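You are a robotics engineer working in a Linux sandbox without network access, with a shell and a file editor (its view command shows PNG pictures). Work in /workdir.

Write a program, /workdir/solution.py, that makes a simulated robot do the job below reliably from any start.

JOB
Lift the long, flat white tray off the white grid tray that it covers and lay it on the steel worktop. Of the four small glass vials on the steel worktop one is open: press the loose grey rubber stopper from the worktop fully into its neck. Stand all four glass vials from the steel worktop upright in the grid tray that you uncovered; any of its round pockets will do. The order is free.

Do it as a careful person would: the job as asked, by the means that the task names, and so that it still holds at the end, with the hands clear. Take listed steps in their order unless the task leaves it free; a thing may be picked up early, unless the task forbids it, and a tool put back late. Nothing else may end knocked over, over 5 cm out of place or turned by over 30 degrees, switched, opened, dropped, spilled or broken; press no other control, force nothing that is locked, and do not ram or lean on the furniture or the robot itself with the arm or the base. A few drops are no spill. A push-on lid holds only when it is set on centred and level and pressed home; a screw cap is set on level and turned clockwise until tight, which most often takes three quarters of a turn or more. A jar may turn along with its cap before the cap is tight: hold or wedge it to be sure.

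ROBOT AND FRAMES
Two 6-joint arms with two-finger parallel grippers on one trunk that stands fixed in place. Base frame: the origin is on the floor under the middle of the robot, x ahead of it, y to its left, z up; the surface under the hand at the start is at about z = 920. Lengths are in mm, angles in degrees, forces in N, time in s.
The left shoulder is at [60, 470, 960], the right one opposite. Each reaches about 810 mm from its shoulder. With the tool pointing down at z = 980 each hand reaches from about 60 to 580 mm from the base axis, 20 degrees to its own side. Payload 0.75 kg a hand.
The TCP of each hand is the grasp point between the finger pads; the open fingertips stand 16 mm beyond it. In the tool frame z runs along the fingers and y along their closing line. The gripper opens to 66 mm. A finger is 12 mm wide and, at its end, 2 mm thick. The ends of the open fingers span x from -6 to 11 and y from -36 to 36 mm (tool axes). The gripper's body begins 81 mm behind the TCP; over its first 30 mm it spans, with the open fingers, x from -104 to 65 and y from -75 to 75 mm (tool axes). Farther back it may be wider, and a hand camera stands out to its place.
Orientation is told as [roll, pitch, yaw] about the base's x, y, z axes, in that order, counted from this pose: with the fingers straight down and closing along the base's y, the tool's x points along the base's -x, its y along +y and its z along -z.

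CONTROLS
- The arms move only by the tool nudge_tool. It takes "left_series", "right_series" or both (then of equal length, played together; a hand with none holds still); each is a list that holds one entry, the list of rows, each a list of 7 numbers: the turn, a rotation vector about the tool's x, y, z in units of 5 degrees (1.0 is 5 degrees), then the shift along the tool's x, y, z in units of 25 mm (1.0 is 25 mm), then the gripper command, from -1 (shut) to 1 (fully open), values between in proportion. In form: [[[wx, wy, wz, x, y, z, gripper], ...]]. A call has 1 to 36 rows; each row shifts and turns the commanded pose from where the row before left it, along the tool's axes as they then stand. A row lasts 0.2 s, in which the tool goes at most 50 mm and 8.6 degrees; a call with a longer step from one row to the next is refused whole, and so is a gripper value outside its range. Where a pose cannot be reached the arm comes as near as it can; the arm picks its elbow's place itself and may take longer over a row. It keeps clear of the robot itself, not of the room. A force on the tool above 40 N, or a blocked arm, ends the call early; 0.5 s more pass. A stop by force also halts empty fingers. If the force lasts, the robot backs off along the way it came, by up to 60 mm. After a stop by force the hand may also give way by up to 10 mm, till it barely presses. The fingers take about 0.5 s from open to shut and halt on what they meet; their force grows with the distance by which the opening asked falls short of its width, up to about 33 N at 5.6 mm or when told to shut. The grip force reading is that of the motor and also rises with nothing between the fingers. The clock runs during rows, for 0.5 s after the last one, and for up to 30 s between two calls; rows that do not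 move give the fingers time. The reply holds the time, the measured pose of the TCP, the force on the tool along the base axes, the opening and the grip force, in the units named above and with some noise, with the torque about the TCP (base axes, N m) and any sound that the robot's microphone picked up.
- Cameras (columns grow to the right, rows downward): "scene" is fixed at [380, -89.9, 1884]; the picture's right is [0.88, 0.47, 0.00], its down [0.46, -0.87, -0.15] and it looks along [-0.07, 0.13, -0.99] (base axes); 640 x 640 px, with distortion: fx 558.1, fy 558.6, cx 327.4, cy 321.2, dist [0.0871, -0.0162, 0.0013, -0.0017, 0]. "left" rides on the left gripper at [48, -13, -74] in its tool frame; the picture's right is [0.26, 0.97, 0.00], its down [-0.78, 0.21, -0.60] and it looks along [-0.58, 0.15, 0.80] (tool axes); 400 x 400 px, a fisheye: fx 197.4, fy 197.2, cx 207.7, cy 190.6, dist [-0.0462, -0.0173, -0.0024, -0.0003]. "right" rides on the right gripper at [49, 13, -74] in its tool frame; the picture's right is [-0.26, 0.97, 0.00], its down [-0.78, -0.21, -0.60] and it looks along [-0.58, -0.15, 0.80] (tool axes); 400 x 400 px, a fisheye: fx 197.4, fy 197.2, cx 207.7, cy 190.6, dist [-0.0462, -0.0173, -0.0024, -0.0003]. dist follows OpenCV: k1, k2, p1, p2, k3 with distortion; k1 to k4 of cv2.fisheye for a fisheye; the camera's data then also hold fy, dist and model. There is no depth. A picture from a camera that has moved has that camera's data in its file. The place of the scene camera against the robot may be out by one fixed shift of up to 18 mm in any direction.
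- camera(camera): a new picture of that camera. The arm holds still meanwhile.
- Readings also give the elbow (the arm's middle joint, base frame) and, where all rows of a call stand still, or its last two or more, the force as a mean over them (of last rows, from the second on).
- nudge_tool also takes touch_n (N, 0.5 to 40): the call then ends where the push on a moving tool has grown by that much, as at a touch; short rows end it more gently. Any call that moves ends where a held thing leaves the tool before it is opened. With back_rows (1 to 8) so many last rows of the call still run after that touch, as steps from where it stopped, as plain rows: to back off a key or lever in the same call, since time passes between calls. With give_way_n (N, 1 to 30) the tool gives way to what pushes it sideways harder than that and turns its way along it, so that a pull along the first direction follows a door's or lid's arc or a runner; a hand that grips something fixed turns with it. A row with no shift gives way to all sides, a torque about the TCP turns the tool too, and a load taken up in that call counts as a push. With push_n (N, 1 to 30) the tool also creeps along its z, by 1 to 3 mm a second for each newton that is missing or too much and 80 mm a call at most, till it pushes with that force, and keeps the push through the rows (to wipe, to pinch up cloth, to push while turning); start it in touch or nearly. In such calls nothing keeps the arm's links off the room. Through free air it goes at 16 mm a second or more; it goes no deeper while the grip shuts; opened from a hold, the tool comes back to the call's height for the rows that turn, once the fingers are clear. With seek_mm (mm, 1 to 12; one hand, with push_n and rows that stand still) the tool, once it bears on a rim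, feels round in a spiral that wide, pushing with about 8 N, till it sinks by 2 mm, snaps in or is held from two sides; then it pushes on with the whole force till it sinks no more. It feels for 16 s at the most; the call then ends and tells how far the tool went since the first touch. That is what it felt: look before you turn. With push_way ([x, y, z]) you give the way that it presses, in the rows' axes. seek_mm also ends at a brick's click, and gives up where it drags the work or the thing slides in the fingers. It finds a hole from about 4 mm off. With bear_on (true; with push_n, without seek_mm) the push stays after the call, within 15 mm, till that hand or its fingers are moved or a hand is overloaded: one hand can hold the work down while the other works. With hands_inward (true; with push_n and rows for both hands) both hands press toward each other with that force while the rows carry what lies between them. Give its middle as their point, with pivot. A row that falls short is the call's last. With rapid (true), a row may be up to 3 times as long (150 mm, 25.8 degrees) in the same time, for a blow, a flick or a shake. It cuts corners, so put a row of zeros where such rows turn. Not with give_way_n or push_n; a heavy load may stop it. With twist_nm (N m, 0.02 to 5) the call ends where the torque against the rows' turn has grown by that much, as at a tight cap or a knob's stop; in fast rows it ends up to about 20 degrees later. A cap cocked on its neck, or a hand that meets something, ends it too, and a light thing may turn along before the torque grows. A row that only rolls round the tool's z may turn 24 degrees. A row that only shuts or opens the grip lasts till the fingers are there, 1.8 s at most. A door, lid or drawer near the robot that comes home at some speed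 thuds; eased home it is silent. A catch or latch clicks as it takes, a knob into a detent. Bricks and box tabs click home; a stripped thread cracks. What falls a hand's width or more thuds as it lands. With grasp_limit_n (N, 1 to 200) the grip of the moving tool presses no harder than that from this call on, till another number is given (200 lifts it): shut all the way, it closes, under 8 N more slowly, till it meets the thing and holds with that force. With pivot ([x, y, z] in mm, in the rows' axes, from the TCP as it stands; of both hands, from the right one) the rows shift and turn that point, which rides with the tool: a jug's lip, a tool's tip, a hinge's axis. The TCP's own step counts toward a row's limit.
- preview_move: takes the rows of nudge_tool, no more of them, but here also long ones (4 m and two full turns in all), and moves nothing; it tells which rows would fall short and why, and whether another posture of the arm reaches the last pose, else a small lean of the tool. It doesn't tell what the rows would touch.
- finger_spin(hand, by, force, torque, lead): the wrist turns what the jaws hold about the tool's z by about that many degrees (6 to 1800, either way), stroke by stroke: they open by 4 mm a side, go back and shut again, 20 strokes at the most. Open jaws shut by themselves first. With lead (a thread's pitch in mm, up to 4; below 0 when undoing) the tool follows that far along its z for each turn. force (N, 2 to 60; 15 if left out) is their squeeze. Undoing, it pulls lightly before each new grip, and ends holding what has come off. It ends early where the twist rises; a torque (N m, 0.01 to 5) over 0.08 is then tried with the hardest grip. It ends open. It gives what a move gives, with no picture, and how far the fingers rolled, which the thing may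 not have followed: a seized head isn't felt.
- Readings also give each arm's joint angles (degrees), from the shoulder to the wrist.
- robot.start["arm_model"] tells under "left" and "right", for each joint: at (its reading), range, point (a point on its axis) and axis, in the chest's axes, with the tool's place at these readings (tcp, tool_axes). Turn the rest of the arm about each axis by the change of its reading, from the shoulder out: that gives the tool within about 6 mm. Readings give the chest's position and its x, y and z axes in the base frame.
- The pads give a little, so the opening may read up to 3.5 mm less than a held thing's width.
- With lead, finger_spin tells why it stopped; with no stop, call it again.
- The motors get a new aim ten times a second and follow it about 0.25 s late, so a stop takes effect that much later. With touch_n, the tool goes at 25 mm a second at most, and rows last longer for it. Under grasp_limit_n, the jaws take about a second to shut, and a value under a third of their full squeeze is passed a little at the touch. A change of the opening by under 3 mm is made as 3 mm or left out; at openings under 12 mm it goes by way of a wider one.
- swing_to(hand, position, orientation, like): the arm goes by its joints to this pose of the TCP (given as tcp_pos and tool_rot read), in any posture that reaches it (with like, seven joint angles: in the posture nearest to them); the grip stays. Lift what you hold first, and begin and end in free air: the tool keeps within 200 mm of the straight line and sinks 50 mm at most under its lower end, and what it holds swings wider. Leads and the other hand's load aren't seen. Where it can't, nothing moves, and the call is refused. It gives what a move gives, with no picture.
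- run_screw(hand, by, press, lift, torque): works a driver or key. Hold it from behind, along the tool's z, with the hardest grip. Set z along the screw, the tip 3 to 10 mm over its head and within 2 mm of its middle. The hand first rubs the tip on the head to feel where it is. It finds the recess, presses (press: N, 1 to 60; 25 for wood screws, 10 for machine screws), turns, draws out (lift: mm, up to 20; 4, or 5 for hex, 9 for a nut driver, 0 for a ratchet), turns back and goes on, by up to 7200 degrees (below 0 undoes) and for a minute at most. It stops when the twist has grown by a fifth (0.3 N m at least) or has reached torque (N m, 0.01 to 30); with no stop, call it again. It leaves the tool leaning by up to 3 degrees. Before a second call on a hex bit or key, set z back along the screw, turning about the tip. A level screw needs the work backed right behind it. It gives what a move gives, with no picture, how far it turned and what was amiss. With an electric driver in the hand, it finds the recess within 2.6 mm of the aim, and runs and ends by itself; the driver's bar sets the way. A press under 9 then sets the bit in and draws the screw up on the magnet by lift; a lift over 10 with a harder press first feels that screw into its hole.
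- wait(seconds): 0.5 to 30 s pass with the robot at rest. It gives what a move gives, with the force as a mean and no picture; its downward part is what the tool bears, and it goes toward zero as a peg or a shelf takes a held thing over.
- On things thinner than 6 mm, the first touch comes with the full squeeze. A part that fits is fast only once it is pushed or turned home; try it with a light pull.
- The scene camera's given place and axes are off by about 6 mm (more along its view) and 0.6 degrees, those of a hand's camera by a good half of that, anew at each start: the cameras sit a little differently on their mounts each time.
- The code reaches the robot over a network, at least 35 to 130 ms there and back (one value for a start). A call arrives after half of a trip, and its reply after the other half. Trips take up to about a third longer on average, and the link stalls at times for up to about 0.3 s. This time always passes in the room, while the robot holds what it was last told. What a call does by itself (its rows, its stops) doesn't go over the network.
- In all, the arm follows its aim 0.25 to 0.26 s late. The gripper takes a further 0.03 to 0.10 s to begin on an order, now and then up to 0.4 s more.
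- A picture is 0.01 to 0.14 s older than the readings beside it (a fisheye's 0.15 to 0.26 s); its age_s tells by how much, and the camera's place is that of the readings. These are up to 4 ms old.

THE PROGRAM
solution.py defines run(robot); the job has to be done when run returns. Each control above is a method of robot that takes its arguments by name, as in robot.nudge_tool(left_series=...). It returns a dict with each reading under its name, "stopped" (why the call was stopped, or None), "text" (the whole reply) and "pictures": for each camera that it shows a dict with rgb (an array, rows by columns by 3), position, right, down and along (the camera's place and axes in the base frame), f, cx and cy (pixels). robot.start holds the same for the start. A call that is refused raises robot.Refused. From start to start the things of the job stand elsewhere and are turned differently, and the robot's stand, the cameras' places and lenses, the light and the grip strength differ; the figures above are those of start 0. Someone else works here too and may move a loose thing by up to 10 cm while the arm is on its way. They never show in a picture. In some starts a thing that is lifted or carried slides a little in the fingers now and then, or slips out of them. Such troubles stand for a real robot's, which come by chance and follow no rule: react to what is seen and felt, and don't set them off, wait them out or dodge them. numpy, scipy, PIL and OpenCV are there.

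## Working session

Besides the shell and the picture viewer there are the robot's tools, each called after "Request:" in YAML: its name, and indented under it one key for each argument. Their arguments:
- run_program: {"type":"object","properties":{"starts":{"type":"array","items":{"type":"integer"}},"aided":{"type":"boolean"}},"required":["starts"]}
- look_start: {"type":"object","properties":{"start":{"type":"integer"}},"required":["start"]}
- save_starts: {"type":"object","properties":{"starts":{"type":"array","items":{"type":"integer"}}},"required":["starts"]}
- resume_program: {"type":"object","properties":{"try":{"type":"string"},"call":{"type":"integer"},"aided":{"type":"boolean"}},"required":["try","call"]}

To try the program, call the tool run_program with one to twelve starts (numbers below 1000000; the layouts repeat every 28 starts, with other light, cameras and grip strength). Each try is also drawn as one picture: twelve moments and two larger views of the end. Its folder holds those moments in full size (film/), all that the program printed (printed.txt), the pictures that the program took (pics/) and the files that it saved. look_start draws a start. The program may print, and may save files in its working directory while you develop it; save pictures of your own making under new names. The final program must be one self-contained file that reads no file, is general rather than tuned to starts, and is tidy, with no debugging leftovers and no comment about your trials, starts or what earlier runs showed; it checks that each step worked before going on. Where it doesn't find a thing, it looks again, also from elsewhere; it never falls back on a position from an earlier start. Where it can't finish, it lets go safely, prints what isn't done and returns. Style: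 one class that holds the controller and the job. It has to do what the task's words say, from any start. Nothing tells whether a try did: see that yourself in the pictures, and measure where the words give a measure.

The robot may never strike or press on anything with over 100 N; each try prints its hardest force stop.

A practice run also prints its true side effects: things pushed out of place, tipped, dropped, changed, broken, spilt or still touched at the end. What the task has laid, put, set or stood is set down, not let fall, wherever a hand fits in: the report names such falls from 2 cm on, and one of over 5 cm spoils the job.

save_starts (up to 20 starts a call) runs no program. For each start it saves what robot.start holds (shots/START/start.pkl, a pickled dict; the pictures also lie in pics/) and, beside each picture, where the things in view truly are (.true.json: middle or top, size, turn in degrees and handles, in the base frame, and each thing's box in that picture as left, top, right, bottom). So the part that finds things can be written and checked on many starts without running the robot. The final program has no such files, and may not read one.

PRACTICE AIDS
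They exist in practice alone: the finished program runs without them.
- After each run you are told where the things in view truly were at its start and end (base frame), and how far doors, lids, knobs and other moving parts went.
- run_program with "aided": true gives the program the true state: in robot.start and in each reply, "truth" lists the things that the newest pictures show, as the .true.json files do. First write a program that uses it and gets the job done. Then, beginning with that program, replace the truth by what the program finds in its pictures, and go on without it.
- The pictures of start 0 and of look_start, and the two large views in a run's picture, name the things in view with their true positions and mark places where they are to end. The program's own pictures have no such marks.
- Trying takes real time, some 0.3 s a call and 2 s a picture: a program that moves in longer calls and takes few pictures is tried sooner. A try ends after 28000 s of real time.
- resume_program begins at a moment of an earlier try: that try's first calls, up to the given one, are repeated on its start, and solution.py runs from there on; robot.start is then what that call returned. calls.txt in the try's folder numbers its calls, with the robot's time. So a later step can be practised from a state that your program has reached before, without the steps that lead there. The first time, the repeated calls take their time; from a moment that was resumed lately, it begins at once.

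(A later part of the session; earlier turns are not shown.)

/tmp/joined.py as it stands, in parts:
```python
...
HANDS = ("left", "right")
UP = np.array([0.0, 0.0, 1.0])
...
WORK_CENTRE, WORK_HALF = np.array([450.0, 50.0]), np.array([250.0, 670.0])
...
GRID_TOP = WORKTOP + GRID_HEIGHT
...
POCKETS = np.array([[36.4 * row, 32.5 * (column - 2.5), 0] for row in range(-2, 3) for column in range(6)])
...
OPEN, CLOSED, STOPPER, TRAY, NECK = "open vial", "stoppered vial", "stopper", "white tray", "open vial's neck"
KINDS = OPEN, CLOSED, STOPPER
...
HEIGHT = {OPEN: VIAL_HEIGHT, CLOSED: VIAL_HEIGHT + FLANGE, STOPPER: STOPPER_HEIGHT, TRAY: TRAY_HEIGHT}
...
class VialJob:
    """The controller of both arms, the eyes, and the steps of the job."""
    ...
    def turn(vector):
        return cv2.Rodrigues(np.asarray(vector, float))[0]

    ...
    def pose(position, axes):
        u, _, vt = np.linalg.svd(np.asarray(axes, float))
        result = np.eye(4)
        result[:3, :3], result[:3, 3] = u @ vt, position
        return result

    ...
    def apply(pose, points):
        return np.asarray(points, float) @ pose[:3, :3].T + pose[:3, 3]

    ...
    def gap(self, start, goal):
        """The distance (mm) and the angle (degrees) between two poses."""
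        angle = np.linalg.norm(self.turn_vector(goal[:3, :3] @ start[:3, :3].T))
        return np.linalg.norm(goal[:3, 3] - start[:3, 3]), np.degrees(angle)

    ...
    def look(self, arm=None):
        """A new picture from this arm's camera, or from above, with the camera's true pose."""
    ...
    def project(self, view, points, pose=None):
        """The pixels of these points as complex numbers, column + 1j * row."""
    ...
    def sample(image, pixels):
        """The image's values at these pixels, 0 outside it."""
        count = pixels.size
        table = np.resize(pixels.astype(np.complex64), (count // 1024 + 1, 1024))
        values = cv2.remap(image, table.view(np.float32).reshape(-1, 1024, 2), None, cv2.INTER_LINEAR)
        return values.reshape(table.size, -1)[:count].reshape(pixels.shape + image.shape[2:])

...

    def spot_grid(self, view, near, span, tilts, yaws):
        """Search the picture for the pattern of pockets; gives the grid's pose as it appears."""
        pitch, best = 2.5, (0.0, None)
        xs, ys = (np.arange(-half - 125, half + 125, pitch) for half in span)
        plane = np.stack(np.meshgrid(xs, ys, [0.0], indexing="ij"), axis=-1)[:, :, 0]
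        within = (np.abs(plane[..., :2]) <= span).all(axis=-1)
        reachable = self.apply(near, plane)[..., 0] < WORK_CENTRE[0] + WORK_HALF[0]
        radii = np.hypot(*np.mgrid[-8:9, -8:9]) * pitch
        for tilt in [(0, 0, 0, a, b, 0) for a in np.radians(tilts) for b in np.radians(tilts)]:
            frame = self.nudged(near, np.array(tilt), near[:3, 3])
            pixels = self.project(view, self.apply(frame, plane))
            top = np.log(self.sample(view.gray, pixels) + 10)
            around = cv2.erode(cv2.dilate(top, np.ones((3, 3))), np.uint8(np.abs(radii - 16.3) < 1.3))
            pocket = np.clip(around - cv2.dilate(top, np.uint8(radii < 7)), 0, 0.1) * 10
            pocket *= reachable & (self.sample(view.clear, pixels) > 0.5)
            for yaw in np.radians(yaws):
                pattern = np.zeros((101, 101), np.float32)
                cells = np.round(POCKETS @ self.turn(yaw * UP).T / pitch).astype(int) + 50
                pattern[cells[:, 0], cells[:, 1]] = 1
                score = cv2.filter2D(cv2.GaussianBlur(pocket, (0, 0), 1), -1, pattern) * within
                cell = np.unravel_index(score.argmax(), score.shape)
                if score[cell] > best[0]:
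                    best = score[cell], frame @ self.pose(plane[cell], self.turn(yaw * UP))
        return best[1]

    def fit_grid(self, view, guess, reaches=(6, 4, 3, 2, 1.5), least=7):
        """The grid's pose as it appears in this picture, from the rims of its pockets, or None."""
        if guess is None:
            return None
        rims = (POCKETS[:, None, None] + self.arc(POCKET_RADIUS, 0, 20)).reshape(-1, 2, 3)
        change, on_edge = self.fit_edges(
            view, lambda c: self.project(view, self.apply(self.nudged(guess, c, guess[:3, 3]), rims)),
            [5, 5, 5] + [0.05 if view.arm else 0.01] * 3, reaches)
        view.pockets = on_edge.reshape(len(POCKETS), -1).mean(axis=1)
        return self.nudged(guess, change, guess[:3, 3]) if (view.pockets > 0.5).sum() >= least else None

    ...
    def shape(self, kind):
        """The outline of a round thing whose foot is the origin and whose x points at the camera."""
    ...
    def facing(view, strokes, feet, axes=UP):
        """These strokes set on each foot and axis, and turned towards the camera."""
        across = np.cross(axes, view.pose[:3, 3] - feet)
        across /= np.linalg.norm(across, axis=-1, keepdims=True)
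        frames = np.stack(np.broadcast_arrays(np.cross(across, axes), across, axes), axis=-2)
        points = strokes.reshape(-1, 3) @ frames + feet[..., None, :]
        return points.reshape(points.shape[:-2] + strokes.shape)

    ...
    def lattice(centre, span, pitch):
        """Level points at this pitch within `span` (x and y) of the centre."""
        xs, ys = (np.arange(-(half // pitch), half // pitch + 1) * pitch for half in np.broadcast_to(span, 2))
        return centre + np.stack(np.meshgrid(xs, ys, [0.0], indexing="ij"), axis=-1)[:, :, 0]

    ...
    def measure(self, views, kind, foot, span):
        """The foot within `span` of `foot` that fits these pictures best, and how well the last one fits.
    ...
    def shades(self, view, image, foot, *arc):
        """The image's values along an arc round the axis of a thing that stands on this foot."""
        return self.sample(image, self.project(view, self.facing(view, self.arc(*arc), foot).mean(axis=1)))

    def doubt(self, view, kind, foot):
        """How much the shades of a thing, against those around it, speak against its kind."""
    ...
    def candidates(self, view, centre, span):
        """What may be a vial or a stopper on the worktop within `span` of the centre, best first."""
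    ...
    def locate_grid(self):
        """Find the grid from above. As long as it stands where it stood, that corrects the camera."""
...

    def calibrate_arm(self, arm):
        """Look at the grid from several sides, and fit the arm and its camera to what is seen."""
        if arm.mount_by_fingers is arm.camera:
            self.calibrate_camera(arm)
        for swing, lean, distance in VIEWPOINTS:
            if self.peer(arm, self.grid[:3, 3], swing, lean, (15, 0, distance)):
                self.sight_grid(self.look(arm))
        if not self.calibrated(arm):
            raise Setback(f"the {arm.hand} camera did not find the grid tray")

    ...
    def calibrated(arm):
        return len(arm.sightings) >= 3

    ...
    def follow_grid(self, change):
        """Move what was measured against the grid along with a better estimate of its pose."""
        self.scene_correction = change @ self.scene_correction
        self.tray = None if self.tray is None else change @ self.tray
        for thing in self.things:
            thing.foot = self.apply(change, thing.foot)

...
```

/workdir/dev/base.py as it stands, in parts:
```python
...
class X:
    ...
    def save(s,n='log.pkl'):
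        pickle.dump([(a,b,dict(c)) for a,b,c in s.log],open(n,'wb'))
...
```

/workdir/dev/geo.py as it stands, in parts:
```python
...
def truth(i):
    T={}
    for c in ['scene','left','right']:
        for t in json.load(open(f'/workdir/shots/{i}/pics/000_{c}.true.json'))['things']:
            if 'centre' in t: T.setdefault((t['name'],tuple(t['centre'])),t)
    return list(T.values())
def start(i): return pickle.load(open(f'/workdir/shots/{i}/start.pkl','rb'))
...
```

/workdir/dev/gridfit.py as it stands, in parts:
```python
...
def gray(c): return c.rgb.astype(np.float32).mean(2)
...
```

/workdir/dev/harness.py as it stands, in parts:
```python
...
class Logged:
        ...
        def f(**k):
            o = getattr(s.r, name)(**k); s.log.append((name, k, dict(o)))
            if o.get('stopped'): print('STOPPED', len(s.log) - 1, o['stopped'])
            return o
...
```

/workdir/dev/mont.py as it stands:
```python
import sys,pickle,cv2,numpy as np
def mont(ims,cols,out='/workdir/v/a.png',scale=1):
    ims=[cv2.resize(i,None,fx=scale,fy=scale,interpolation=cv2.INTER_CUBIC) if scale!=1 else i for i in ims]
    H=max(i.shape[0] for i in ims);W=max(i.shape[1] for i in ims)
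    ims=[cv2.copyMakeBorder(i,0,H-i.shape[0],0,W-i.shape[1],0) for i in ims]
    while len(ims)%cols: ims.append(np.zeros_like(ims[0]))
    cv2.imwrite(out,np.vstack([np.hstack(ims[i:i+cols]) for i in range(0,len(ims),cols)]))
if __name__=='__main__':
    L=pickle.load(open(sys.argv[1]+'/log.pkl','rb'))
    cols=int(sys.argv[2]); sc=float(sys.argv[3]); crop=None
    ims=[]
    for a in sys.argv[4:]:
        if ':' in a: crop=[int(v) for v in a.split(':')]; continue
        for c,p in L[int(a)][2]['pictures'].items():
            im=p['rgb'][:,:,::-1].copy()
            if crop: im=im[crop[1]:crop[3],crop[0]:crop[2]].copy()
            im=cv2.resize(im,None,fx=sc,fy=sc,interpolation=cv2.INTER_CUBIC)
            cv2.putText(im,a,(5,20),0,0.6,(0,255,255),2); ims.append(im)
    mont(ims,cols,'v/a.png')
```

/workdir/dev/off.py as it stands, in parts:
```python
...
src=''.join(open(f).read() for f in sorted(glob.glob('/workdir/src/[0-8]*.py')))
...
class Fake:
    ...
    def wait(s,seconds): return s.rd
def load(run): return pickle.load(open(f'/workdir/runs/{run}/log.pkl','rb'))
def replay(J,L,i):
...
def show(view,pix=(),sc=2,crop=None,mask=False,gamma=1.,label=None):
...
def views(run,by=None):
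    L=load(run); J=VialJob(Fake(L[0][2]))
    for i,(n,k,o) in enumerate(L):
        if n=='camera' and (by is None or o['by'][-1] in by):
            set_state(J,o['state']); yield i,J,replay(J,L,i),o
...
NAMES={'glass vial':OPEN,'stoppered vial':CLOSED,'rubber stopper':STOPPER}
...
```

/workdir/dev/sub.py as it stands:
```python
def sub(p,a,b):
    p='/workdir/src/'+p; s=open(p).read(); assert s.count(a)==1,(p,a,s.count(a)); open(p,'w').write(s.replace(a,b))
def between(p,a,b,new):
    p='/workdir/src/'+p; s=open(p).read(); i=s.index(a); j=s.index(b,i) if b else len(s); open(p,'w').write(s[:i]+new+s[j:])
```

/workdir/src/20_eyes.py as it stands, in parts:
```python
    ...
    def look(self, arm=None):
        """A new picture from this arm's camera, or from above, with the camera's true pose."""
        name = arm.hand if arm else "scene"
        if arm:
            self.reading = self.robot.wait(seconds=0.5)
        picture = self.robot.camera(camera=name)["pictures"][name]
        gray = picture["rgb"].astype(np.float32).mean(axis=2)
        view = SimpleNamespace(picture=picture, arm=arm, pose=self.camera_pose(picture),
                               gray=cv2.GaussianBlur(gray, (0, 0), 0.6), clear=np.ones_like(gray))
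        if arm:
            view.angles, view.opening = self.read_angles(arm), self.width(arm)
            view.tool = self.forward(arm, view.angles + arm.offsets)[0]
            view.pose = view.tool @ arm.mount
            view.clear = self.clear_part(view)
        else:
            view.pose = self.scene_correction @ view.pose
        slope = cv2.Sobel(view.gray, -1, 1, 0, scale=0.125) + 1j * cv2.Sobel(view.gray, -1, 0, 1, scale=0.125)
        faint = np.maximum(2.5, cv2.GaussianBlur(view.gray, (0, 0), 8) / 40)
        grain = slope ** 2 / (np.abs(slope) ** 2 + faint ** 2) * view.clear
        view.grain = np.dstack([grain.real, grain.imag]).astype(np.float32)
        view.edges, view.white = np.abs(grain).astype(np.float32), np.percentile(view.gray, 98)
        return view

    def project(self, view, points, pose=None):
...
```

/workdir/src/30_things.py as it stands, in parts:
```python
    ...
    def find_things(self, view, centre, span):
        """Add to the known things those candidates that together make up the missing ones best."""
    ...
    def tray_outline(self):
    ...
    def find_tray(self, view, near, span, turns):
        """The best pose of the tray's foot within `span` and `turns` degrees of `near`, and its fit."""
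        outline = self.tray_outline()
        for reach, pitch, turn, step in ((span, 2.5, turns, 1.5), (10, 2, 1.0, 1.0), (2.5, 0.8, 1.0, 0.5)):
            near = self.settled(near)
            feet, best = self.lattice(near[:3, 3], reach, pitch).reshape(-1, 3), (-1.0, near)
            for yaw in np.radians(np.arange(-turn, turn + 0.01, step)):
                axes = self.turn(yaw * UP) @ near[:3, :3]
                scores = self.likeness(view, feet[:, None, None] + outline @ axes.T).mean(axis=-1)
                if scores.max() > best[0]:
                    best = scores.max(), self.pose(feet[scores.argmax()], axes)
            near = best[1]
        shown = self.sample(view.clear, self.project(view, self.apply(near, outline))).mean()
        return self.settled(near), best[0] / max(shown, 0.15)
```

Request:
save_starts:
  starts: [400,401,402,403,404,405,406,407,408,409,410,411,412,413,414,415,416,417,418,419]

```text
shots/400: start.pkl, pics/000_scene.true.json, pics/000_right.true.json, pics/000_left.true.json
shots/401: start.pkl, pics/000_scene.true.json, pics/000_right.true.json, pics/000_left.true.json
shots/402: start.pkl, pics/000_scene.true.json, pics/000_right.true.json, pics/000_left.true.json
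shots/403: start.pkl, pics/000_scene.true.json, pics/000_right.true.json, pics/000_left.true.json
shots/404: start.pkl, pics/000_scene.true.json, pics/000_right.true.json, pics/000_left.true.json
shots/405: start.pkl, pics/000_scene.true.json, pics/000_right.true.json, pics/000_left.true.json
shots/406: start.pkl, pics/000_scene.true.json, pics/000_right.true.json, pics/000_left.true.json
shots/407: start.pkl, pics/000_scene.true.json, pics/000_right.true.json, pics/000_left.true.json
shots/408: start.pkl, pics/000_scene.true.json, pics/000_right.true.json, pics/000_left.true.json
shots/409: start.pkl, pics/000_scene.true.json, pics/000_right.true.json, pics/000_left.true.json
shots/410: start.pkl, pics/000_scene.true.json, pics/000_right.true.json, pics/000_left.true.json
shots/411: start.pkl, pics/000_scene.true.json, pics/000_right.true.json, pics/000_left.true.json
shots/412: start.pkl, pics/000_scene.true.json, pics/000_right.true.json, pics/000_left.true.json
shots/413: start.pkl, pics/000_scene.true.json, pics/000_right.true.json, pics/000_left.true.json
shots/414: start.pkl, pics/000_scene.true.json, pics/000_right.true.json, pics/000_left.true.json
shots/415: start.pkl, pics/000_scene.true.json, pics/000_right.true.json, pics/000_left.true.json
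shots/416: start.pkl, pics/000_scene.true.json, pics/000_right.true.json, pics/000_left.true.json
shots/417: start.pkl, pics/000_scene.true.json, pics/000_right.true.json, pics/000_left.true.json
shots/418: start.pkl, pics/000_scene.true.json, pics/000_right.true.json, pics/000_left.true.json
shots/419: start.pkl, pics/000_scene.true.json, pics/000_right.true.json, pics/000_left.true.json
```

Request:
save_starts:
  starts: [420,421,422,423,424,425,426,427,428,429,430,431,432,433,434,435,436,437,438,439]

```text
shots/420: start.pkl, pics/000_scene.true.json, pics/000_right.true.json, pics/000_left.true.json
shots/421: start.pkl, pics/000_scene.true.json, pics/000_right.true.json, pics/000_left.true.json
shots/422: start.pkl, pics/000_scene.true.json, pics/000_right.true.json, pics/000_left.true.json
shots/423: start.pkl, pics/000_scene.true.json, pics/000_right.true.json, pics/000_left.true.json
shots/424: start.pkl, pics/000_scene.true.json, pics/000_right.true.json, pics/000_left.true.json
shots/425: start.pkl, pics/000_scene.true.json, pics/000_right.true.json, pics/000_left.true.json
shots/426: start.pkl, pics/000_scene.true.json, pics/000_right.true.json, pics/000_left.true.json
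shots/427: start.pkl, pics/000_scene.true.json, pics/000_right.true.json, pics/000_left.true.json
shots/428: start.pkl, pics/000_scene.true.json, pics/000_right.true.json, pics/000_left.true.json
shots/429: start.pkl, pics/000_scene.true.json, pics/000_right.true.json, pics/000_left.true.json
shots/430: start.pkl, pics/000_scene.true.json, pics/000_right.true.json, pics/000_left.true.json
shots/431: start.pkl, pics/000_scene.true.json, pics/000_right.true.json, pics/000_left.true.json
shots/432: start.pkl, pics/000_scene.true.json, pics/000_right.true.json, pics/000_left.true.json
shots/433: start.pkl, pics/000_scene.true.json, pics/000_right.true.json, pics/000_left.true.json
shots/434: start.pkl, pics/000_scene.true.json, pics/000_right.true.json, pics/000_left.true.json
shots/435: start.pkl, pics/000_scene.true.json, pics/000_right.true.json, pics/000_left.true.json
shots/436: start.pkl, pics/000_scene.true.json, pics/000_right.true.json, pics/000_left.true.json
shots/437: start.pkl, pics/000_scene.true.json, pics/000_right.true.json, pics/000_left.true.json
shots/438: start.pkl, pics/000_scene.true.json, pics/000_right.true.json, pics/000_left.true.json
shots/439: start.pkl, pics/000_scene.true.json, pics/000_right.true.json, pics/000_left.true.json
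```

```bash
cd /workdir && sed -n 12,32p runs/040_start64/out.txt | cut -c1-150; python3 dev/t_shots.py 340 440 | grep -v "^[0-9]* \['tray [^']* 0.[6-9][0-9] grid[^']*'\]$"; cat > /tmp/a.py <<'E'
exec(open('/workdir/dev/off.py').read())
rows=[]
for d in sorted(glob.glob('/workdir/shots/*')):
    i=int(d.split('/')[-1]); st=start(i); J=VialJob(Fake(st)); v=J.look()
    G=np.array([t for t in truth(i) if 'grid' in t.get('name','')][0]['centre'])
    g=J.sample(v.gray,J.project(v,J.lattice(G,(120,250),5)))
    rows.append((round(float((g>248).mean()),2),i,round(float(v.gray.mean())),*[round(float((st['pictures'][c]['rgb'].min(2)>248).mean()),2) for c in HANDS]))
print(sorted(rows)[::-1][:14]); print(sorted(rows,key=lambda r:-max(r[3:]))[:10])
E
python3 /tmp/a.py
```

```text
68 filled [] 0.0
68 survey stoppered 521,-54 0.87; stoppered 534,345 0.86; stoppered 361,-154 0.83; open vial 451,-45 0.81; stopper 331,-52 0.75;
93 cal right 5 [-1.33 -0.15 -0.06  2.8   0.27  2.03] [ 435.26  149.43  947.88] res 1.0 [ 1.82  3.28 -1.98]
96 tray [ 368.    470.23  919.88] 0.92 30
96 filled [] 0.01
96 survey stoppered 523,-52 0.87; stoppered 537,348 0.86; stoppered 362,-151 0.83; open vial 452,-42 0.82; stopper 333,-49 0.75;
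96 stow open vial [452.2  -42.   919.88] right 0 34
99 measured open vial [ 0.   0.2  0. ] -0.0
99 Setback: the open vial is not where it was
103 tray [ 368.    470.23  919.88] 0.92 30
103 filled [] 0.01
103 survey stoppered 523,-52 0.87; stoppered 537,348 0.86; stoppered 362,-151 0.84; stopper 333,-49 0.75; open vial 507,0 0.61;
103 stow open vial [ 507.4     0.4   919.88] left 24 39
106 measured open vial [ 3.   0.2  0. ] 0.75
109 measured open vial [ 0.4 -0.4 -0.4] 0.68
115 measured open vial [-0.4  0.2  0.8] 0.67
116 width 20.0 [16.13 -0.39 35.85]
125 pocket [ 2.02  0.98  0.02] 8
136 insert 0 8.0 -0.1 [ 0.7   0.3  -8.14]
142 above floor 0.5
147 tray [ 368.    470.23  919.88] 0.92 30
406 ['tray [-0.8  0.8] 0.54 grid [-15.3   -1.11   0.  ] pockets 12']
421 ['false stoppered vial [ 334. -146.] 0.56']
open vial 98 [ 0.53  0.63  0.77] false 0 []
stoppered vial 294 [ 0.42  0.65  0.84] false 1 [ 0.56]
stopper 85 [ 0.46  0.66  0.81] false 5 [ 0.5   0.49  0.47  0.44  0.44]
[(0.73, 317, 169, 0.0, 0.0), (0.36, 332, 136, 0.0, 0.09), (0.34, 423, 126, 0.02, 0.03), (0.27, 1, 135, 0.0, 0.0), (0.26, 406, 121, 0.1, 0.13), (0.24, 381, 119, 0.07, 0.02), (0.24, 137, 126, 0.0, 0.0), (0.24, 17, 118, 0.0, 0.04), (0.21, 373, 123, 0.0, 0.0), (0.21, 3, 122, 0.0, 0.11), (0.2, 303, 127, 0.11, 0.03), (0.2, 5, 123, 0.07, 0.15), (0.19, 357, 123, 0.0, 0.0), (0.17, 305, 122, 0.0, 0.13)]
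[(0.03, 334, 114, 0.0, 0.18), (0.0, 427, 105, 0.0, 0.18), (0.0, 130, 112, 0.0, 0.17), (0.0, 300, 98, 0.17, 0.0), (0.0, 344, 105, 0.15, 0.16), (0.0, 370, 104, 0.0, 0.16), (0.03, 389, 116, 0.0, 0.15), (0.2, 5, 123, 0.07, 0.15), (0.0, 119, 100, 0.14, 0.01), (0.0, 139, 110, 0.13, 0.14)]
```

```bash
cd /workdir && cat > /tmp/t_spot.py <<'E'
exec(open('/workdir/dev/off.py').read())
def variant(self, view, near, span, tilts, yaws, mode):
    pitch, best = 2.5, []
    xs, ys = (np.arange(-half - 125, half + 125, pitch) for half in span)
    plane = np.stack(np.meshgrid(xs, ys, [0.0], indexing="ij"), axis=-1)[:, :, 0]
    within = (np.abs(plane[..., :2]) <= span).all(axis=-1)
    reachable = self.apply(near, plane)[..., 0] < WORK_CENTRE[0] + WORK_HALF[0]
    radii = np.hypot(*np.mgrid[-8:9, -8:9]) * pitch
    frame = near
    pixels = self.project(view, self.apply(frame, plane))
    top = np.log(self.sample(view.gray, pixels) + 10)
    around = cv2.erode(cv2.dilate(top, np.ones((3, 3))), np.uint8(np.abs(radii - 16.3) < 1.3))
    if mode==0: pocket = np.clip(around - cv2.dilate(top, np.uint8(radii < 7)), 0, 0.1) * 10
    if mode==1:
        k=np.float32(radii<12); pocket = np.clip(around - cv2.filter2D(top,-1,k/k.sum()), 0, 0.05) * 20
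    if mode==2:
        k=np.float32((radii<13)&(radii>8)); pocket = np.clip(around - cv2.filter2D(top,-1,k/k.sum()), 0, 0.05) * 20
    if mode==3:
        top = -np.log(self.sample(view.gray, pixels)*-1 + 275)+top
        around = cv2.erode(cv2.dilate(top, np.ones((3, 3))), np.uint8(np.abs(radii - 16.3) < 1.3))
        pocket = np.clip(around - cv2.dilate(top, np.uint8(radii < 7)), 0, 0.2) * 5
    if mode==4:
        k=np.float32(radii<12); pocket = np.clip(around - cv2.filter2D(top,-1,k/k.sum()), 0, 0.1) * 5+np.clip(around - cv2.dilate(top, np.uint8(radii < 7)), 0, 0.1) * 5
    pocket *= reachable & (self.sample(view.clear, pixels) > 0.5)
    S=[]
    for yaw in np.radians(yaws):
        pattern = np.zeros((101, 101), np.float32)
        cells = np.round(POCKETS @ self.turn(yaw * UP).T / pitch).astype(int) + 50
        pattern[cells[:, 0], cells[:, 1]] = 1
        S.append(cv2.filter2D(cv2.GaussianBlur(pocket, (0, 0), 1), -1, pattern) * within)
    return np.array(S),self.apply(frame,plane)
import copy
def regain(v,gain):
    w=copy.copy(v); gray=np.clip(v.picture['rgb'].astype(np.float32)*gain,0,255).mean(2); w.gray=cv2.GaussianBlur(gray,(0,0),0.6); return w
res={m:[] for m in range(5)}
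yaws=np.arange(-88,90,8)
for d in sorted(glob.glob('/workdir/shots/*')):
    i=int(d.split('/')[-1])
    if i%5 and i not in (317,332,423,1,406,381,111,110,4): continue
    st=start(i); J=VialJob(Fake(st)); v=J.look()
    G=np.array([t for t in truth(i) if 'grid' in t.get('name','')][0]['centre'])
    middle = J.pose([*WORK_CENTRE, GRID_TOP], np.eye(3))
    g=J.fit_grid(v,J.spot_grid(v,J.pose([*G[:2],GRID_TOP],np.eye(3)),(35,35),[0],[0]),least=0)
    for m in res:
        S,P=variant(J,v,middle,WORK_HALF,[0],yaws,m)
        near=(np.linalg.norm(P[...,:2]-(g[:2,3] if i!=317 else G[:2]),axis=-1)<(10 if i!=317 else 22))[None]&(np.abs(yaws)<5)[:,None,None]
        res[m].append((round(float(S[near].max()/S[~near].max()),2),i))
for m in res: print(m,sorted(res[m])[:8],np.median([r[0] for r in res[m]]))
E
python3 /tmp/t_spot.py
```

```text
0 [(0.21, 317), (1.07, 4), (1.08, 135), (1.09, 0), (1.09, 130), (1.09, 360), (1.09, 395), (1.09, 400)] 1.18
1 [(0.91, 375), (0.95, 360), (1.0, 310), (1.0, 345), (1.01, 4), (1.02, 315), (1.05, 395), (1.06, 0)] 1.16
2 [(1.04, 390), (1.06, 4), (1.07, 111), (1.07, 375), (1.07, 395), (1.08, 130), (1.08, 360), (1.09, 345)] 1.16
3 [(0.77, 317), (1.07, 4), (1.08, 135), (1.09, 0), (1.09, 130), (1.09, 360), (1.09, 395), (1.1, 365)] 1.18
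4 [(1.03, 317), (1.06, 4), (1.08, 0), (1.08, 135), (1.08, 360), (1.09, 130), (1.1, 111), (1.1, 365)] 1.18
```

```bash
cd /workdir && cp -r src /tmp/src_v040 && cat > /tmp/a.py <<'E'
exec(open('/workdir/dev/off.py').read())
import inspect,textwrap
code=textwrap.dedent(src[src.index('    def spot_grid'):src.index('    def fit_grid')])
old='pocket = np.clip(around - cv2.dilate(top, np.uint8(radii < 7)), 0, 0.1) * 10'
assert old in code
V={}
for name,new in dict(m0=old,m2='k=np.float32((radii<13)&(radii>8)); pocket = np.clip(around - cv2.filter2D(top,-1,k/k.sum()), 0, 0.05) * 20',
  m2b='k=np.float32((radii<13)&(radii>8)); pocket = np.clip(around - cv2.filter2D(top,-1,k/k.sum()), 0, 0.1) * 10').items():
    ns=dict(globals()); exec(code.replace(old,new),ns); V[name]=ns['spot_grid']
n=0; bad={k:0 for k in V}; none={k:0 for k in V}
for run in sorted(os.listdir('/workdir/runs')):
    if run[:3]<'035' or not os.path.exists(f'/workdir/runs/{run}/out.txt'): continue
    for i,J,v,o in views(run,['calibrate_arm']):
        arm=v.arm; span = 15 if J.calibrated(arm) else 30 if arm.sightings else 70
        R={k:J.fit_grid(v,f(J,v,J.grid,(span,span),np.arange(-6,7,3),np.arange(-8,9,2))) for k,f in V.items()}; n+=1
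        for k in V: none[k]+=R[k] is None
        d={k:None if R[k] is None or R['m0'] is None else round(J.gap(R[k],R['m0'])[0],1) for k in V}
        if any(x is None or x>1.5 for x in d.values()): print(run,i,span,d,[k for k in V if R[k] is None])
print(n,none)
E
time python3 /tmp/a.py
```

```text
035_start18 32 15 {'m0': None, 'm2': None, 'm2b': None} ['m0']
035_start19 32 15 {'m0': None, 'm2': None, 'm2b': None} ['m0']
035_start22 32 15 {'m0': None, 'm2': None, 'm2b': None} ['m0']
035_start23 32 15 {'m0': None, 'm2': None, 'm2b': None} ['m0', 'm2', 'm2b']
035_start8 32 15 {'m0': None, 'm2': None, 'm2b': None} ['m0', 'm2', 'm2b']
036_start220 32 15 {'m0': None, 'm2': None, 'm2b': None} ['m0']
036_start221 32 15 {'m0': None, 'm2': None, 'm2b': None} ['m0', 'm2', 'm2b']
036_start222 32 15 {'m0': None, 'm2': None, 'm2b': None} ['m0', 'm2', 'm2b']
036_start223 32 15 {'m0': None, 'm2': None, 'm2b': None} ['m0']
036_start226 32 15 {'m0': np.float64(0.0), 'm2': None, 'm2b': np.float64(0.0)} ['m2']
036_start230 32 15 {'m0': None, 'm2': None, 'm2b': None} ['m0', 'm2', 'm2b']
037_start148 32 15 {'m0': np.float64(0.0), 'm2': None, 'm2b': None} ['m2', 'm2b']
037_start36 32 15 {'m0': None, 'm2': None, 'm2b': None} ['m0', 'm2', 'm2b']
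037_start64 32 15 {'m0': None, 'm2': None, 'm2b': None} ['m0', 'm2', 'm2b']
037_start92 32 15 {'m0': np.float64(0.0), 'm2': None, 'm2b': None} ['m2', 'm2b']
040_start64 32 15 {'m0': None, 'm2': None, 'm2b': None} ['m0', 'm2', 'm2b']
290 {'m0': 13, 'm2': 11, 'm2b': 10}
real	6m16.060s
user	6m11.398s
sys	0m0.944s
```

```bash
cd /workdir && cat > /tmp/e.py <<'E'
exec(open('/workdir/dev/sub.py').read())
sub('20_eyes.py','''            pocket = np.clip(around - cv2.dilate(top, np.uint8(radii < 7)), 0, 0.1) * 10
''','''            pocket = np.clip(around - cv2.filter2D(top, -1, wall / wall.sum()), 0, 0.07)
''')
sub('20_eyes.py','''        radii = np.hypot(*np.mgrid[-8:9, -8:9]) * pitch
''','''        radii = np.hypot(*np.mgrid[-8:9, -8:9]) * pitch
        wall, rim = np.float32((radii > 8) & (radii < 13)), np.uint8(np.abs(radii - 16.3) < 1.3)
''')
sub('20_eyes.py','''np.uint8(np.abs(radii - 16.3) < 1.3))
            pocket''','''rim)
            pocket''')
sub('20_eyes.py','''        view.edges, view.white = np.abs(grain).astype(np.float32), np.percentile(view.gray, 98)
''','''        view.edges, view.white = np.abs(grain).astype(np.float32), np.percentile(view.gray, 98)
        view.legible = view.clear * (cv2.erode(view.gray, np.ones((3, 3))) < 245)
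''')
sub('30_things.py','shown = self.sample(view.clear,','shown = self.sample(view.legible,')
E
python3 /tmp/e.py; cat > /tmp/t_glare.py <<'E'
exec(open('/workdir/dev/off.py').read())
import io,contextlib
runs=['040_start317']+[r for r in sorted(os.listdir('/workdir/runs')) if r[:3]=='036'][:int(sys.argv[1])]
for run in runs:
    L=load(run); i=[i for i,(n,k,o) in enumerate(L) if n=='camera'][0]; o=L[i][2]; T=o['truth']
    G=np.array([t for t in T if 'grid' in t['name']][0]['centre'])+[0,0,14]; rgb=o['pictures']['scene']['rgb'].copy()
    for burnt in ([0] if run.endswith('317') else [0,0.5,0.75]):
        J=VialJob(Fake(L[0][2])); o['pictures']['scene']['rgb']=rgb; J.robot.cur=o; v=J.look()
        gain=1 if not burnt else 255/np.percentile(J.sample(v.gray,J.project(v,J.lattice(G,(120,250),5))),100-100*burnt)
        o['pictures']['scene']['rgb']=np.clip(rgb*float(gain),0,255).astype(np.uint8)
        try: v=J.locate_grid()
        except Setback as e: print(run,burnt,round(gain,2),e); continue
        err=J.grid[:3,3]-G; J.follow_grid(J.pose(-err,np.eye(3))); J.grid[:3,3]=G; n=(v.pockets>.5).sum(); v=J.look()
        out=[]
        for span,turns in ((20,3),(120,15)):
            t,sc=J.find_tray(v,J.grid,span,turns); out.append(f'{t[:2,3]-G[:2]} {sc:.2f} shown {J.sample(v.legible,J.project(v,J.apply(t,J.tray_outline()))).mean():.2f}')
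        J.tray=J.grid; J.find_things(v,WORK_CENTRE,WORK_HALF)
        tr=[(NAMES[t['name']],np.r_[t['centre'][:2],920.]) for t in T if t['name'] in NAMES and t['foot_top_z'][0]<922]
        miss=[k for k,f in tr if not any(t.kind==k and np.linalg.norm(t.foot-f)<6 for t in J.things)]
        print(run,burnt,round(gain,2),'err',err[:2].round(),n,out,'missed',miss,'found',len(J.things))
E
time python3 /tmp/t_glare.py 8
```

```text
040_start317 0 1 err [-13.  -1.] 10 ['[ 0.   1.3] 0.75 shown 0.21', '[-88.3 -29.2] 0.36 shown 0.68'] missed ['open vial', 'stoppered vial', 'stoppered vial'] found 3
036_start220 0 1 err [-20.   5.] 12 ['[ 0.  0.] 0.82 shown 1.00', '[ 0.  0.] 0.82 shown 1.00'] missed [] found 5
036_start220 0.5 1.31 err [-20.   5.] 12 ['[ 0.  0.] 0.67 shown 0.69', '[ 0.  0.] 0.67 shown 0.69'] missed [] found 5
036_start220 0.75 1.76 err [-20.   5.] 12 ['[ 0.  0.] 0.70 shown 0.26', '[-90.   29.2] 0.29 shown 0.86'] missed ['open vial', 'stoppered vial'] found 5
036_start221 0 1 err [ -3. -15.] 12 ['[ 0.  0.] 0.75 shown 1.00', '[ 0.  0.] 0.75 shown 1.00'] missed [] found 5
036_start221 0.5 1.23 err [ -3. -15.] 12 ['[ 0.  0.] 0.74 shown 0.41', '[ 0.  0.] 0.74 shown 0.41'] missed [] found 5
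036_start221 0.75 1.48 err [ -2. -15.] 12 ['[ 0.8  0. ] 0.82 shown 0.19', '[-125.   -56.5] 0.30 shown 0.81'] missed [] found 5
036_start222 0 1 err [ 10. -12.] 12 ['[ 0.  0.] 0.77 shown 1.00', '[ 0.  0.] 0.77 shown 1.00'] missed [] found 5
036_start222 0.5 1.46 err [ 10. -12.] 12 ['[-13.4   0. ] 0.61 shown 0.48', '[-13.4   0. ] 0.61 shown 0.48'] missed [] found 5
036_start222 0.75 1.89 err [ 10. -12.] 12 ['[-14.2  -9.2] 0.48 shown 0.32', '[-81.3  30.8] 0.41 shown 0.56'] missed ['open vial', 'stoppered vial', 'stoppered vial'] found 3
036_start223 0 1 err [-13. -24.] 12 ['[ 0.  0.] 0.77 shown 1.00', '[ 0.  0.] 0.77 shown 1.00'] missed [] found 5
036_start223 0.5 1.52 err [-13. -23.] 12 ['[ 0.   0.8] 0.71 shown 0.33', '[ 0.   0.8] 0.71 shown 0.33'] missed [] found 5
036_start223 0.75 1.94 err [-13. -23.] 11 ['[ 0.   2.5] 0.68 shown 0.25', '[ 0.   2.5] 0.68 shown 0.25'] missed ['stoppered vial'] found 4
036_start224 0 1 err [-8.  5.] 12 ['[ 0.  0.] 0.77 shown 1.00', '[ 0.  0.] 0.77 shown 1.00'] missed [] found 5
036_start224 0.5 1.18 err [-8.  5.] 12 ['[ 0.  0.] 0.66 shown 0.59', '[ 0.  0.] 0.66 shown 0.59'] missed [] found 5
036_start224 0.75 1.39 err [-8.  5.] 12 ['[ 2.5  0. ] 0.80 shown 0.15', '[ 90.   31.7] 0.31 shown 0.71'] missed [] found 5
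036_start225 0 1 err [-2.  7.] 12 ['[ 0.  0.] 0.78 shown 1.00', '[ 0.  0.] 0.78 shown 1.00'] missed [] found 5
036_start225 0.5 1.43 err [-1.  7.] 12 ['[ 0.  0.] 0.77 shown 0.33', '[ 0.  0.] 0.77 shown 0.33'] missed [] found 5
036_start225 0.75 1.63 err [-1.  7.] 12 ['[ 0.  -0.8] 0.74 shown 0.21', '[-119.2  -58.3] 0.24 shown 0.78'] missed [] found 5
036_start226 0 1 err [ 3. -8.] 12 ['[ 0.  0.] 0.74 shown 1.00', '[ 0.  0.] 0.74 shown 1.00'] missed [] found 5
036_start226 0.5 1.45 err [ 3. -8.] 12 ['[ 0.   0.8] 0.76 shown 0.36', '[ 0.   0.8] 0.76 shown 0.36'] missed [] found 5
036_start226 0.75 1.81 err [ 3. -8.] 12 ['[ 0.  0.] 0.70 shown 0.28', '[-85.8 -32.5] 0.29 shown 0.77'] missed ['open vial', 'stoppered vial', 'stoppered vial'] found 3
036_start227 0 1 err [ 3.  1.] 12 ['[ 0.  0.] 0.79 shown 1.00', '[ 0.  0.] 0.79 shown 1.00'] missed [] found 5
036_start227 0.5 1.3 err [ 3.  1.] 12 ['[ 0.  0.] 0.73 shown 0.41', '[ 0.  0.] 0.73 shown 0.41'] missed ['stoppered vial'] found 5
036_start227 0.75 1.79 err [ 3. -0.] 11 ['[ 0.  -9.2] 0.64 shown 0.27', '[-88.3  26. ] 0.45 shown 0.55'] missed ['open vial', 'stoppered vial', 'stoppered vial', 'stoppered vial'] found 3
real	2m22.506s
user	2m5.062s
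sys	0m13.601s
```

```bash
cd /workdir && cat > /tmp/a.py <<'E'
exec(open('/workdir/dev/off.py').read())
ims=[]
for run,gain in (('040_start317',1),('036_start227',1.3),('036_start226',1.81)):
    L=load(run); i=[i for i,(n,k,o) in enumerate(L) if n=='camera'][0]; o=L[i][2]; T=o['truth']
    G=np.array([t for t in T if 'grid' in t['name']][0]['centre'])+[0,0,14]; rgb=o['pictures']['scene']['rgb'].copy()
    J=VialJob(Fake(L[0][2])); J.robot.cur=o; o['pictures']['scene']['rgb']=np.clip(rgb*float(gain),0,255).astype(np.uint8)
    v=J.locate_grid(); err=J.grid[:3,3]-G; J.follow_grid(J.pose(-err,np.eye(3))); J.grid[:3,3]=G; v=J.look(); J.tray=J.grid
    print(run,[(c.kind[:9],c.foot[:2].round(),round(c.score,2)) for c in J.candidates(v,WORK_CENTRE,WORK_HALF)][:9])
    for k,f in [(NAMES[t['name']],np.r_[t['centre'][:2],920.]) for t in T if t['name'] in NAMES and t['foot_top_z'][0]<922]:
        foot,sc=J.measure([v],k,f,8); top=HEIGHT[k]
        ar=np.median(J.shades(v,v.gray,foot,30,top/2,24))+1; light=np.sqrt(ar*v.white)
        print(' ',k,f[:2],(foot-f)[:2],'%.2f doubt %.2f'%(sc,J.doubt(v,k,foot)),'around %.0f top %.2f base %.2f edges %.2f'%(ar,np.percentile(J.shades(v,v.gray,foot,6,top,12),90)/light,J.shades(v,v.gray,foot,11,2,8,-80,80).mean()/light,J.shades(v,v.edges,foot,30,top/2,24).mean()))
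        p=J.project(v,f+20*UP); ims.append(show(v,[J.project(v,J.facing(v,J.shape(k),foot).mean(1))],sc=5,crop=(p.real-25,p.imag-25,p.real+25,p.imag+25),label=k))
mont(ims,5)
E
python3 /tmp/a.py
```

```text
040_start317 [('open vial', array([ 359., -254.]), np.float64(0.78)), ('open vial', array([ 520., -153.]), np.float64(0.73)), ('open vial', array([ 502., -267.]), np.float64(0.63)), ('stopper', array([ 329., -150.]), np.float64(0.61)), ('open vial', array([ 531.,  250.]), np.float64(0.56)), ('stoppered', array([ 359., -252.]), np.float64(0.53)), ('stopper', array([ 357., -274.]), np.float64(0.47))]
  open vial [ 503. -263.] [-0.6 -3.6] 0.67 doubt 0.04 around 204 top 1.11 base 0.70 edges 0.22
  stoppered vial [ 530.  250.] [ 0.8  0.2] 0.80 doubt 0.89 around 256 top 0.72 base 0.83 edges 0.00
  stoppered vial [ 520. -150.] [-0.2 -2. ] 0.83 doubt 0.43 around 256 top 0.64 base 0.73 edges 0.12
  stoppered vial [ 360. -250.] [-1.  -2.4] 0.86 doubt 0.32 around 237 top 0.63 base 0.70 edges 0.20
  stopper [ 330. -150.] [-1.2 -0.4] 0.80 doubt 0.19 around 237 top 0.59 base 0.77 edges 0.12
036_start227 [('stopper', array([ 327., -147.]), np.float64(0.86)), ('stoppered', array([ 534.,  250.]), np.float64(0.86)), ('stoppered', array([ 517., -151.]), np.float64(0.84)), ('open vial', array([ 436., -211.]), np.float64(0.83)), ('stopper', array([ 524., -146.]), np.float64(0.72)), ('stopper', array([ 541.,  271.]), np.float64(0.72)), ('stoppered', array([ 355., -246.]), np.float64(0.65)), ('stoppered', array([ 327., -152.]), np.float64(0.59)), ('stoppered', array([371., -72.]), np.float64(0.48))]
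  open vial [ 440. -212.] [-2.8  1. ] 0.83 doubt 0.00 around 234 top 0.91 base 0.54 edges 0.16
  stoppered vial [ 530.  250.] [ 3.4 -0.6] 0.89 doubt 0.03 around 202 top 0.54 base 0.63 edges 0.25
  stoppered vial [ 520. -150.] [-3.2 -0.8] 0.84 doubt 0.00 around 256 top 0.50 base 0.64 edges 0.02
  stoppered vial [ 360. -250.] [-4.2  1.2] 0.65 doubt 0.00 around 202 top 0.53 base 0.51 edges 0.24
  stopper [ 330. -150.] [-3.   2.6] 0.86 doubt 0.00 around 179 top 0.49 base 0.69 edges 0.21
036_start226 [('stopper', array([ 330., -150.]), np.float64(0.77)), ('stoppered', array([ 362., -250.]), np.float64(0.66)), ('open vial', array([ 529.,  251.]), np.float64(0.62)), ('open vial', array([ 553., -246.]), np.float64(0.62)), ('open vial', array([ 521., -150.]), np.float64(0.6)), ('open vial', array([ 362., -251.]), np.float64(0.58)), ('stopper', array([ 360., -265.]), np.float64(0.53)), ('stopper', array([ 525., -159.]), np.float64(0.44))]
  open vial [ 551. -247.] [ 1.2  1.4] 0.62 doubt 0.02 around 255 top 0.90 base 0.69 edges 0.10
  stoppered vial [ 530.  250.] [-1.4  0.8] 0.83 doubt 0.60 around 256 top 0.65 base 0.80 edges 0.00
  stoppered vial [ 520. -150.] [ 0.8  0.6] 0.82 doubt 0.46 around 256 top 0.61 base 0.79 edges 0.06
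  stoppered vial [ 360. -250.] [ 2.2 -0.4] 0.80 doubt 0.14 around 248 top 0.58 base 0.65 edges 0.18
  stopper [ 330. -150.] [ 0.4  0. ] 0.82 doubt 0.05 around 221 top 0.55 base 0.76 edges 0.21
```

View /workdir/v/a.png

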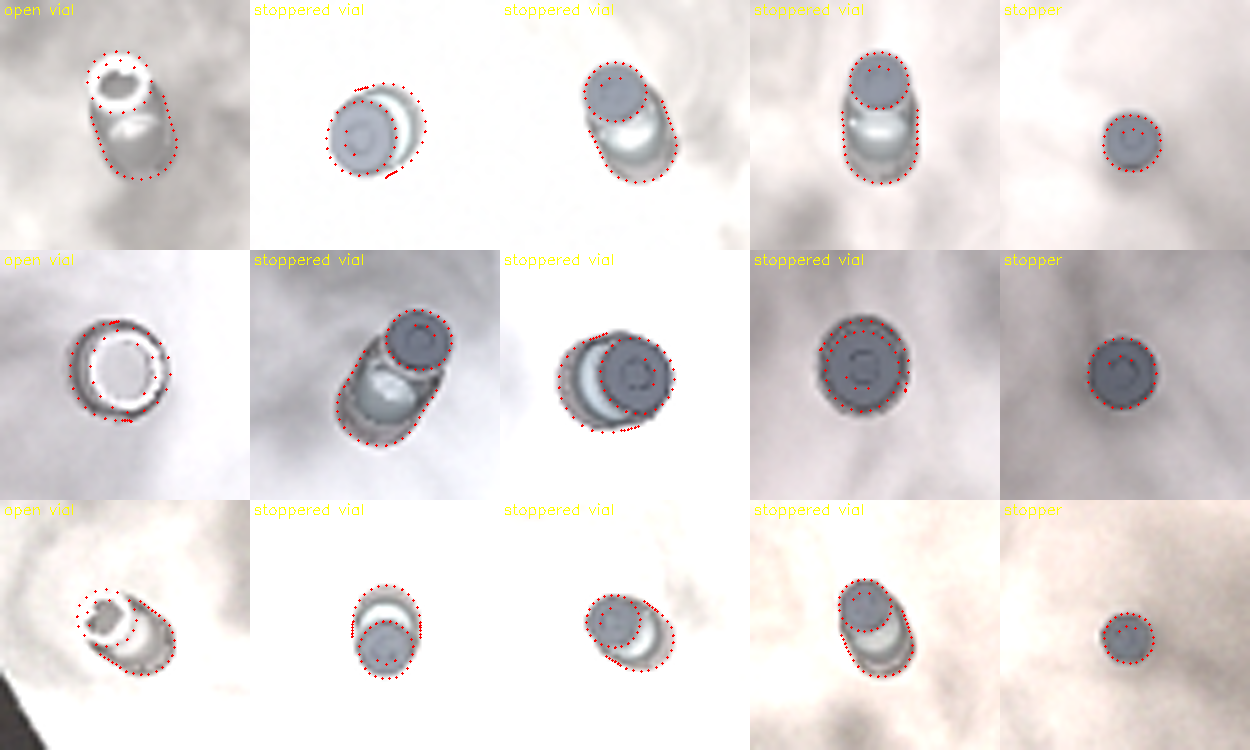

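```bash
cd /workdir && cat dev/t_find.py; cat > /tmp/a.py <<'E'
exec(open('/workdir/dev/off.py').read())
R=[]
for d in sorted(glob.glob('/workdir/shots/*')):
    i=int(d.split('/')[-1]); st=start(i); J=VialJob(Fake(st)); T=[t for t in truth(i) if 'centre' in t]
    G=np.array([t for t in T if 'grid' in t['name']][0]['centre'])+[0,0,14]; v=J.look()
    g=J.fit_grid(v,J.spot_grid(v,J.pose(G,np.eye(3)),(35,35),[0],[0]),(3,2,1.5),least=4)
    if g is None: print(i,'none'); continue
    sight=g[:3,3]-v.pose[:3,3]; J.grid=J.pose(G,np.eye(3)); v.pose=J.grid@np.linalg.inv(g)@v.pose
    for t in T:
        k=NAMES.get(t['name'])
        if not k or t['foot_top_z'][0]>922: continue
        foot,sc=J.measure([v],k,np.r_[t['centre'][:2],920.],7); top=HEIGHT[k]
        if sc<0.65: continue
        ar=np.median(J.shades(v,v.gray,foot,30,top/2,24))+1
        tp=np.median(J.shades(v,v.gray,foot,8,top,12)) if k==OPEN else np.percentile(J.shades(v,v.gray,foot,6,top,12),90)
        R.append((i,KINDS.index(k),ar,v.white,(v.gray>248).mean(),tp,J.shades(v,v.gray,foot,11,2,8,-80,80).mean()))
np.save('/tmp/shade.npy',np.array(R))
E
python3 /tmp/a.py; cat > /tmp/b.py <<'E'
import numpy as np
np.set_printoptions(precision=2,suppress=True,linewidth=200)
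R=np.load('/tmp/shade.npy'); i,k,ar,wh,b,tp,base=R.T
for lo,hi in ((0,.001),(.001,.02),(.02,.05),(.05,.1),(.1,.2),(.2,1)):
    m=(b>=lo)&(b<hi); L=np.sqrt(ar*wh)
    print(lo,hi,m.sum(),'burnt %.2f'%b[m].mean(),'closed top',np.percentile((tp/L)[m&(k>0)],[0,50,100]),'open top',np.percentile((tp/L)[m&(k==0)],[0,50,100]),'base',np.percentile((base/L)[m&(k<2)],[0,50,100]))
E
python3 /tmp/b.py
```

```text
exec(open('/workdir/dev/off.py').read())
t0=time.time(); N=0; lo={k:[] for k in KINDS}; hi={k:[] for k in KINDS}; cross={k:[] for k in KINDS}
part=int(sys.argv[1])
for n,(d,J,v) in enumerate(scenes(lambda d:d['parked'] or d['run'][0]=='s')):
    if (d['parked'] and n%6>1) or n%2!=part or any(t.get('tilt',0)>20 for t in d['T']): continue
    N+=1
    tr=[(k,f) for k,f in d['tr'] if d['parked'] or not (np.percentile(J.shades(v,v.gray,f,22,20,24),10)<0.6*np.percentile(J.shades(v,v.gray,f,22,20,24),80) or np.median(J.shades(v,v.gray,f,30,20,24))<75)]
    hid=[f for k,f in d['tr'] if not any(f is g for _,g in tr)]
    C=[c for c in J.candidates(v,WORK_CENTRE,WORK_HALF) if all(np.linalg.norm(c.foot-h)>30 for h in hid)]
    J.candidates=lambda *a:C
    J.things=[]; J.missing=lambda k:sum(kk==k for kk,f in tr)-sum(t.kind==k for t in J.things)
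    J.find_things(v,0,0); del J.candidates
    msg=[]
    for k,f in tr:
        m=[t for t in J.things if t.kind==k and np.linalg.norm(t.foot-f)<6]
        if m: lo[k].append(m[0].score)
        else: msg.append(f'MISS {k} {f[:2]}')
    for c in C:
        if not any(c is t for t in J.things): (cross if any(np.linalg.norm(c.foot-f)<30 for k,f in tr) else hi)[c.kind].append(c.score)
    if msg: print(d['run'],msg)
print((time.time()-t0)/N)
for k in KINDS: print(k,len(lo[k]),np.percentile(lo[k],[0,5,50]),'false',len(hi[k]),np.sort(hi[k])[::-1][:4],'on others',len(cross[k]),np.sort(cross[k])[::-1][:4])
0 0.001 447 burnt 0.00 closed top [0.36 0.42 0.75] open top [0.73 0.82 0.93] base [0.38 0.51 0.69]
0.001 0.02 144 burnt 0.01 closed top [0.36 0.43 0.52] open top [0.67 0.81 0.9 ] base [0.4  0.5  0.61]
0.02 0.05 243 burnt 0.04 closed top [0.34 0.42 0.72] open top [0.65 0.82 0.91] base [0.4  0.52 0.7 ]
0.05 0.1 131 burnt 0.07 closed top [0.38 0.44 0.77] open top [0.77 0.83 0.92] base [0.39 0.51 0.61]
0.1 0.2 20 burnt 0.12 closed top [0.43 0.47 0.5 ] open top [0.83 0.91 0.98] base [0.53 0.57 0.64]Traceback (most recent call last):
  File "/tmp/b.py", line 6, in <module>
    print(lo,hi,m.sum(),'burnt %.2f'%b[m].mean(),'closed top',np.percentile((tp/L)[m&(k>0)],[0,50,100]),'open top',np.percentile((tp/L)[m&(k==0)],[0,50,100]),'base',np.percentile((base/L)[m&(k<2)],[0,50,100]))
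                                                                                                                   ~~~~~~~~~~~~~^^^^^^^^^^^^^^^^^^^^^^^^^^^^^
    return _quantile_unchecked(
        a, q, axis, out, overwrite_input, method, keepdims, weights)
    return _ureduce(a,
                    func=_quantile_ureduce_func,
    ...<5 lines>...
                    overwrite_input=overwrite_input,
                    method=method)
    r = func(a, **kwargs)
    result = _quantile(arr,
                       quantiles=q,
    ...<2 lines>...
                       out=out,
                       weights=wgt)
    slices_having_nans = np.isnan(arr[-1, ...])
                                  ~~~^^^^^^^^^
IndexError: index -1 is out of bounds for axis 0 with size 0
```

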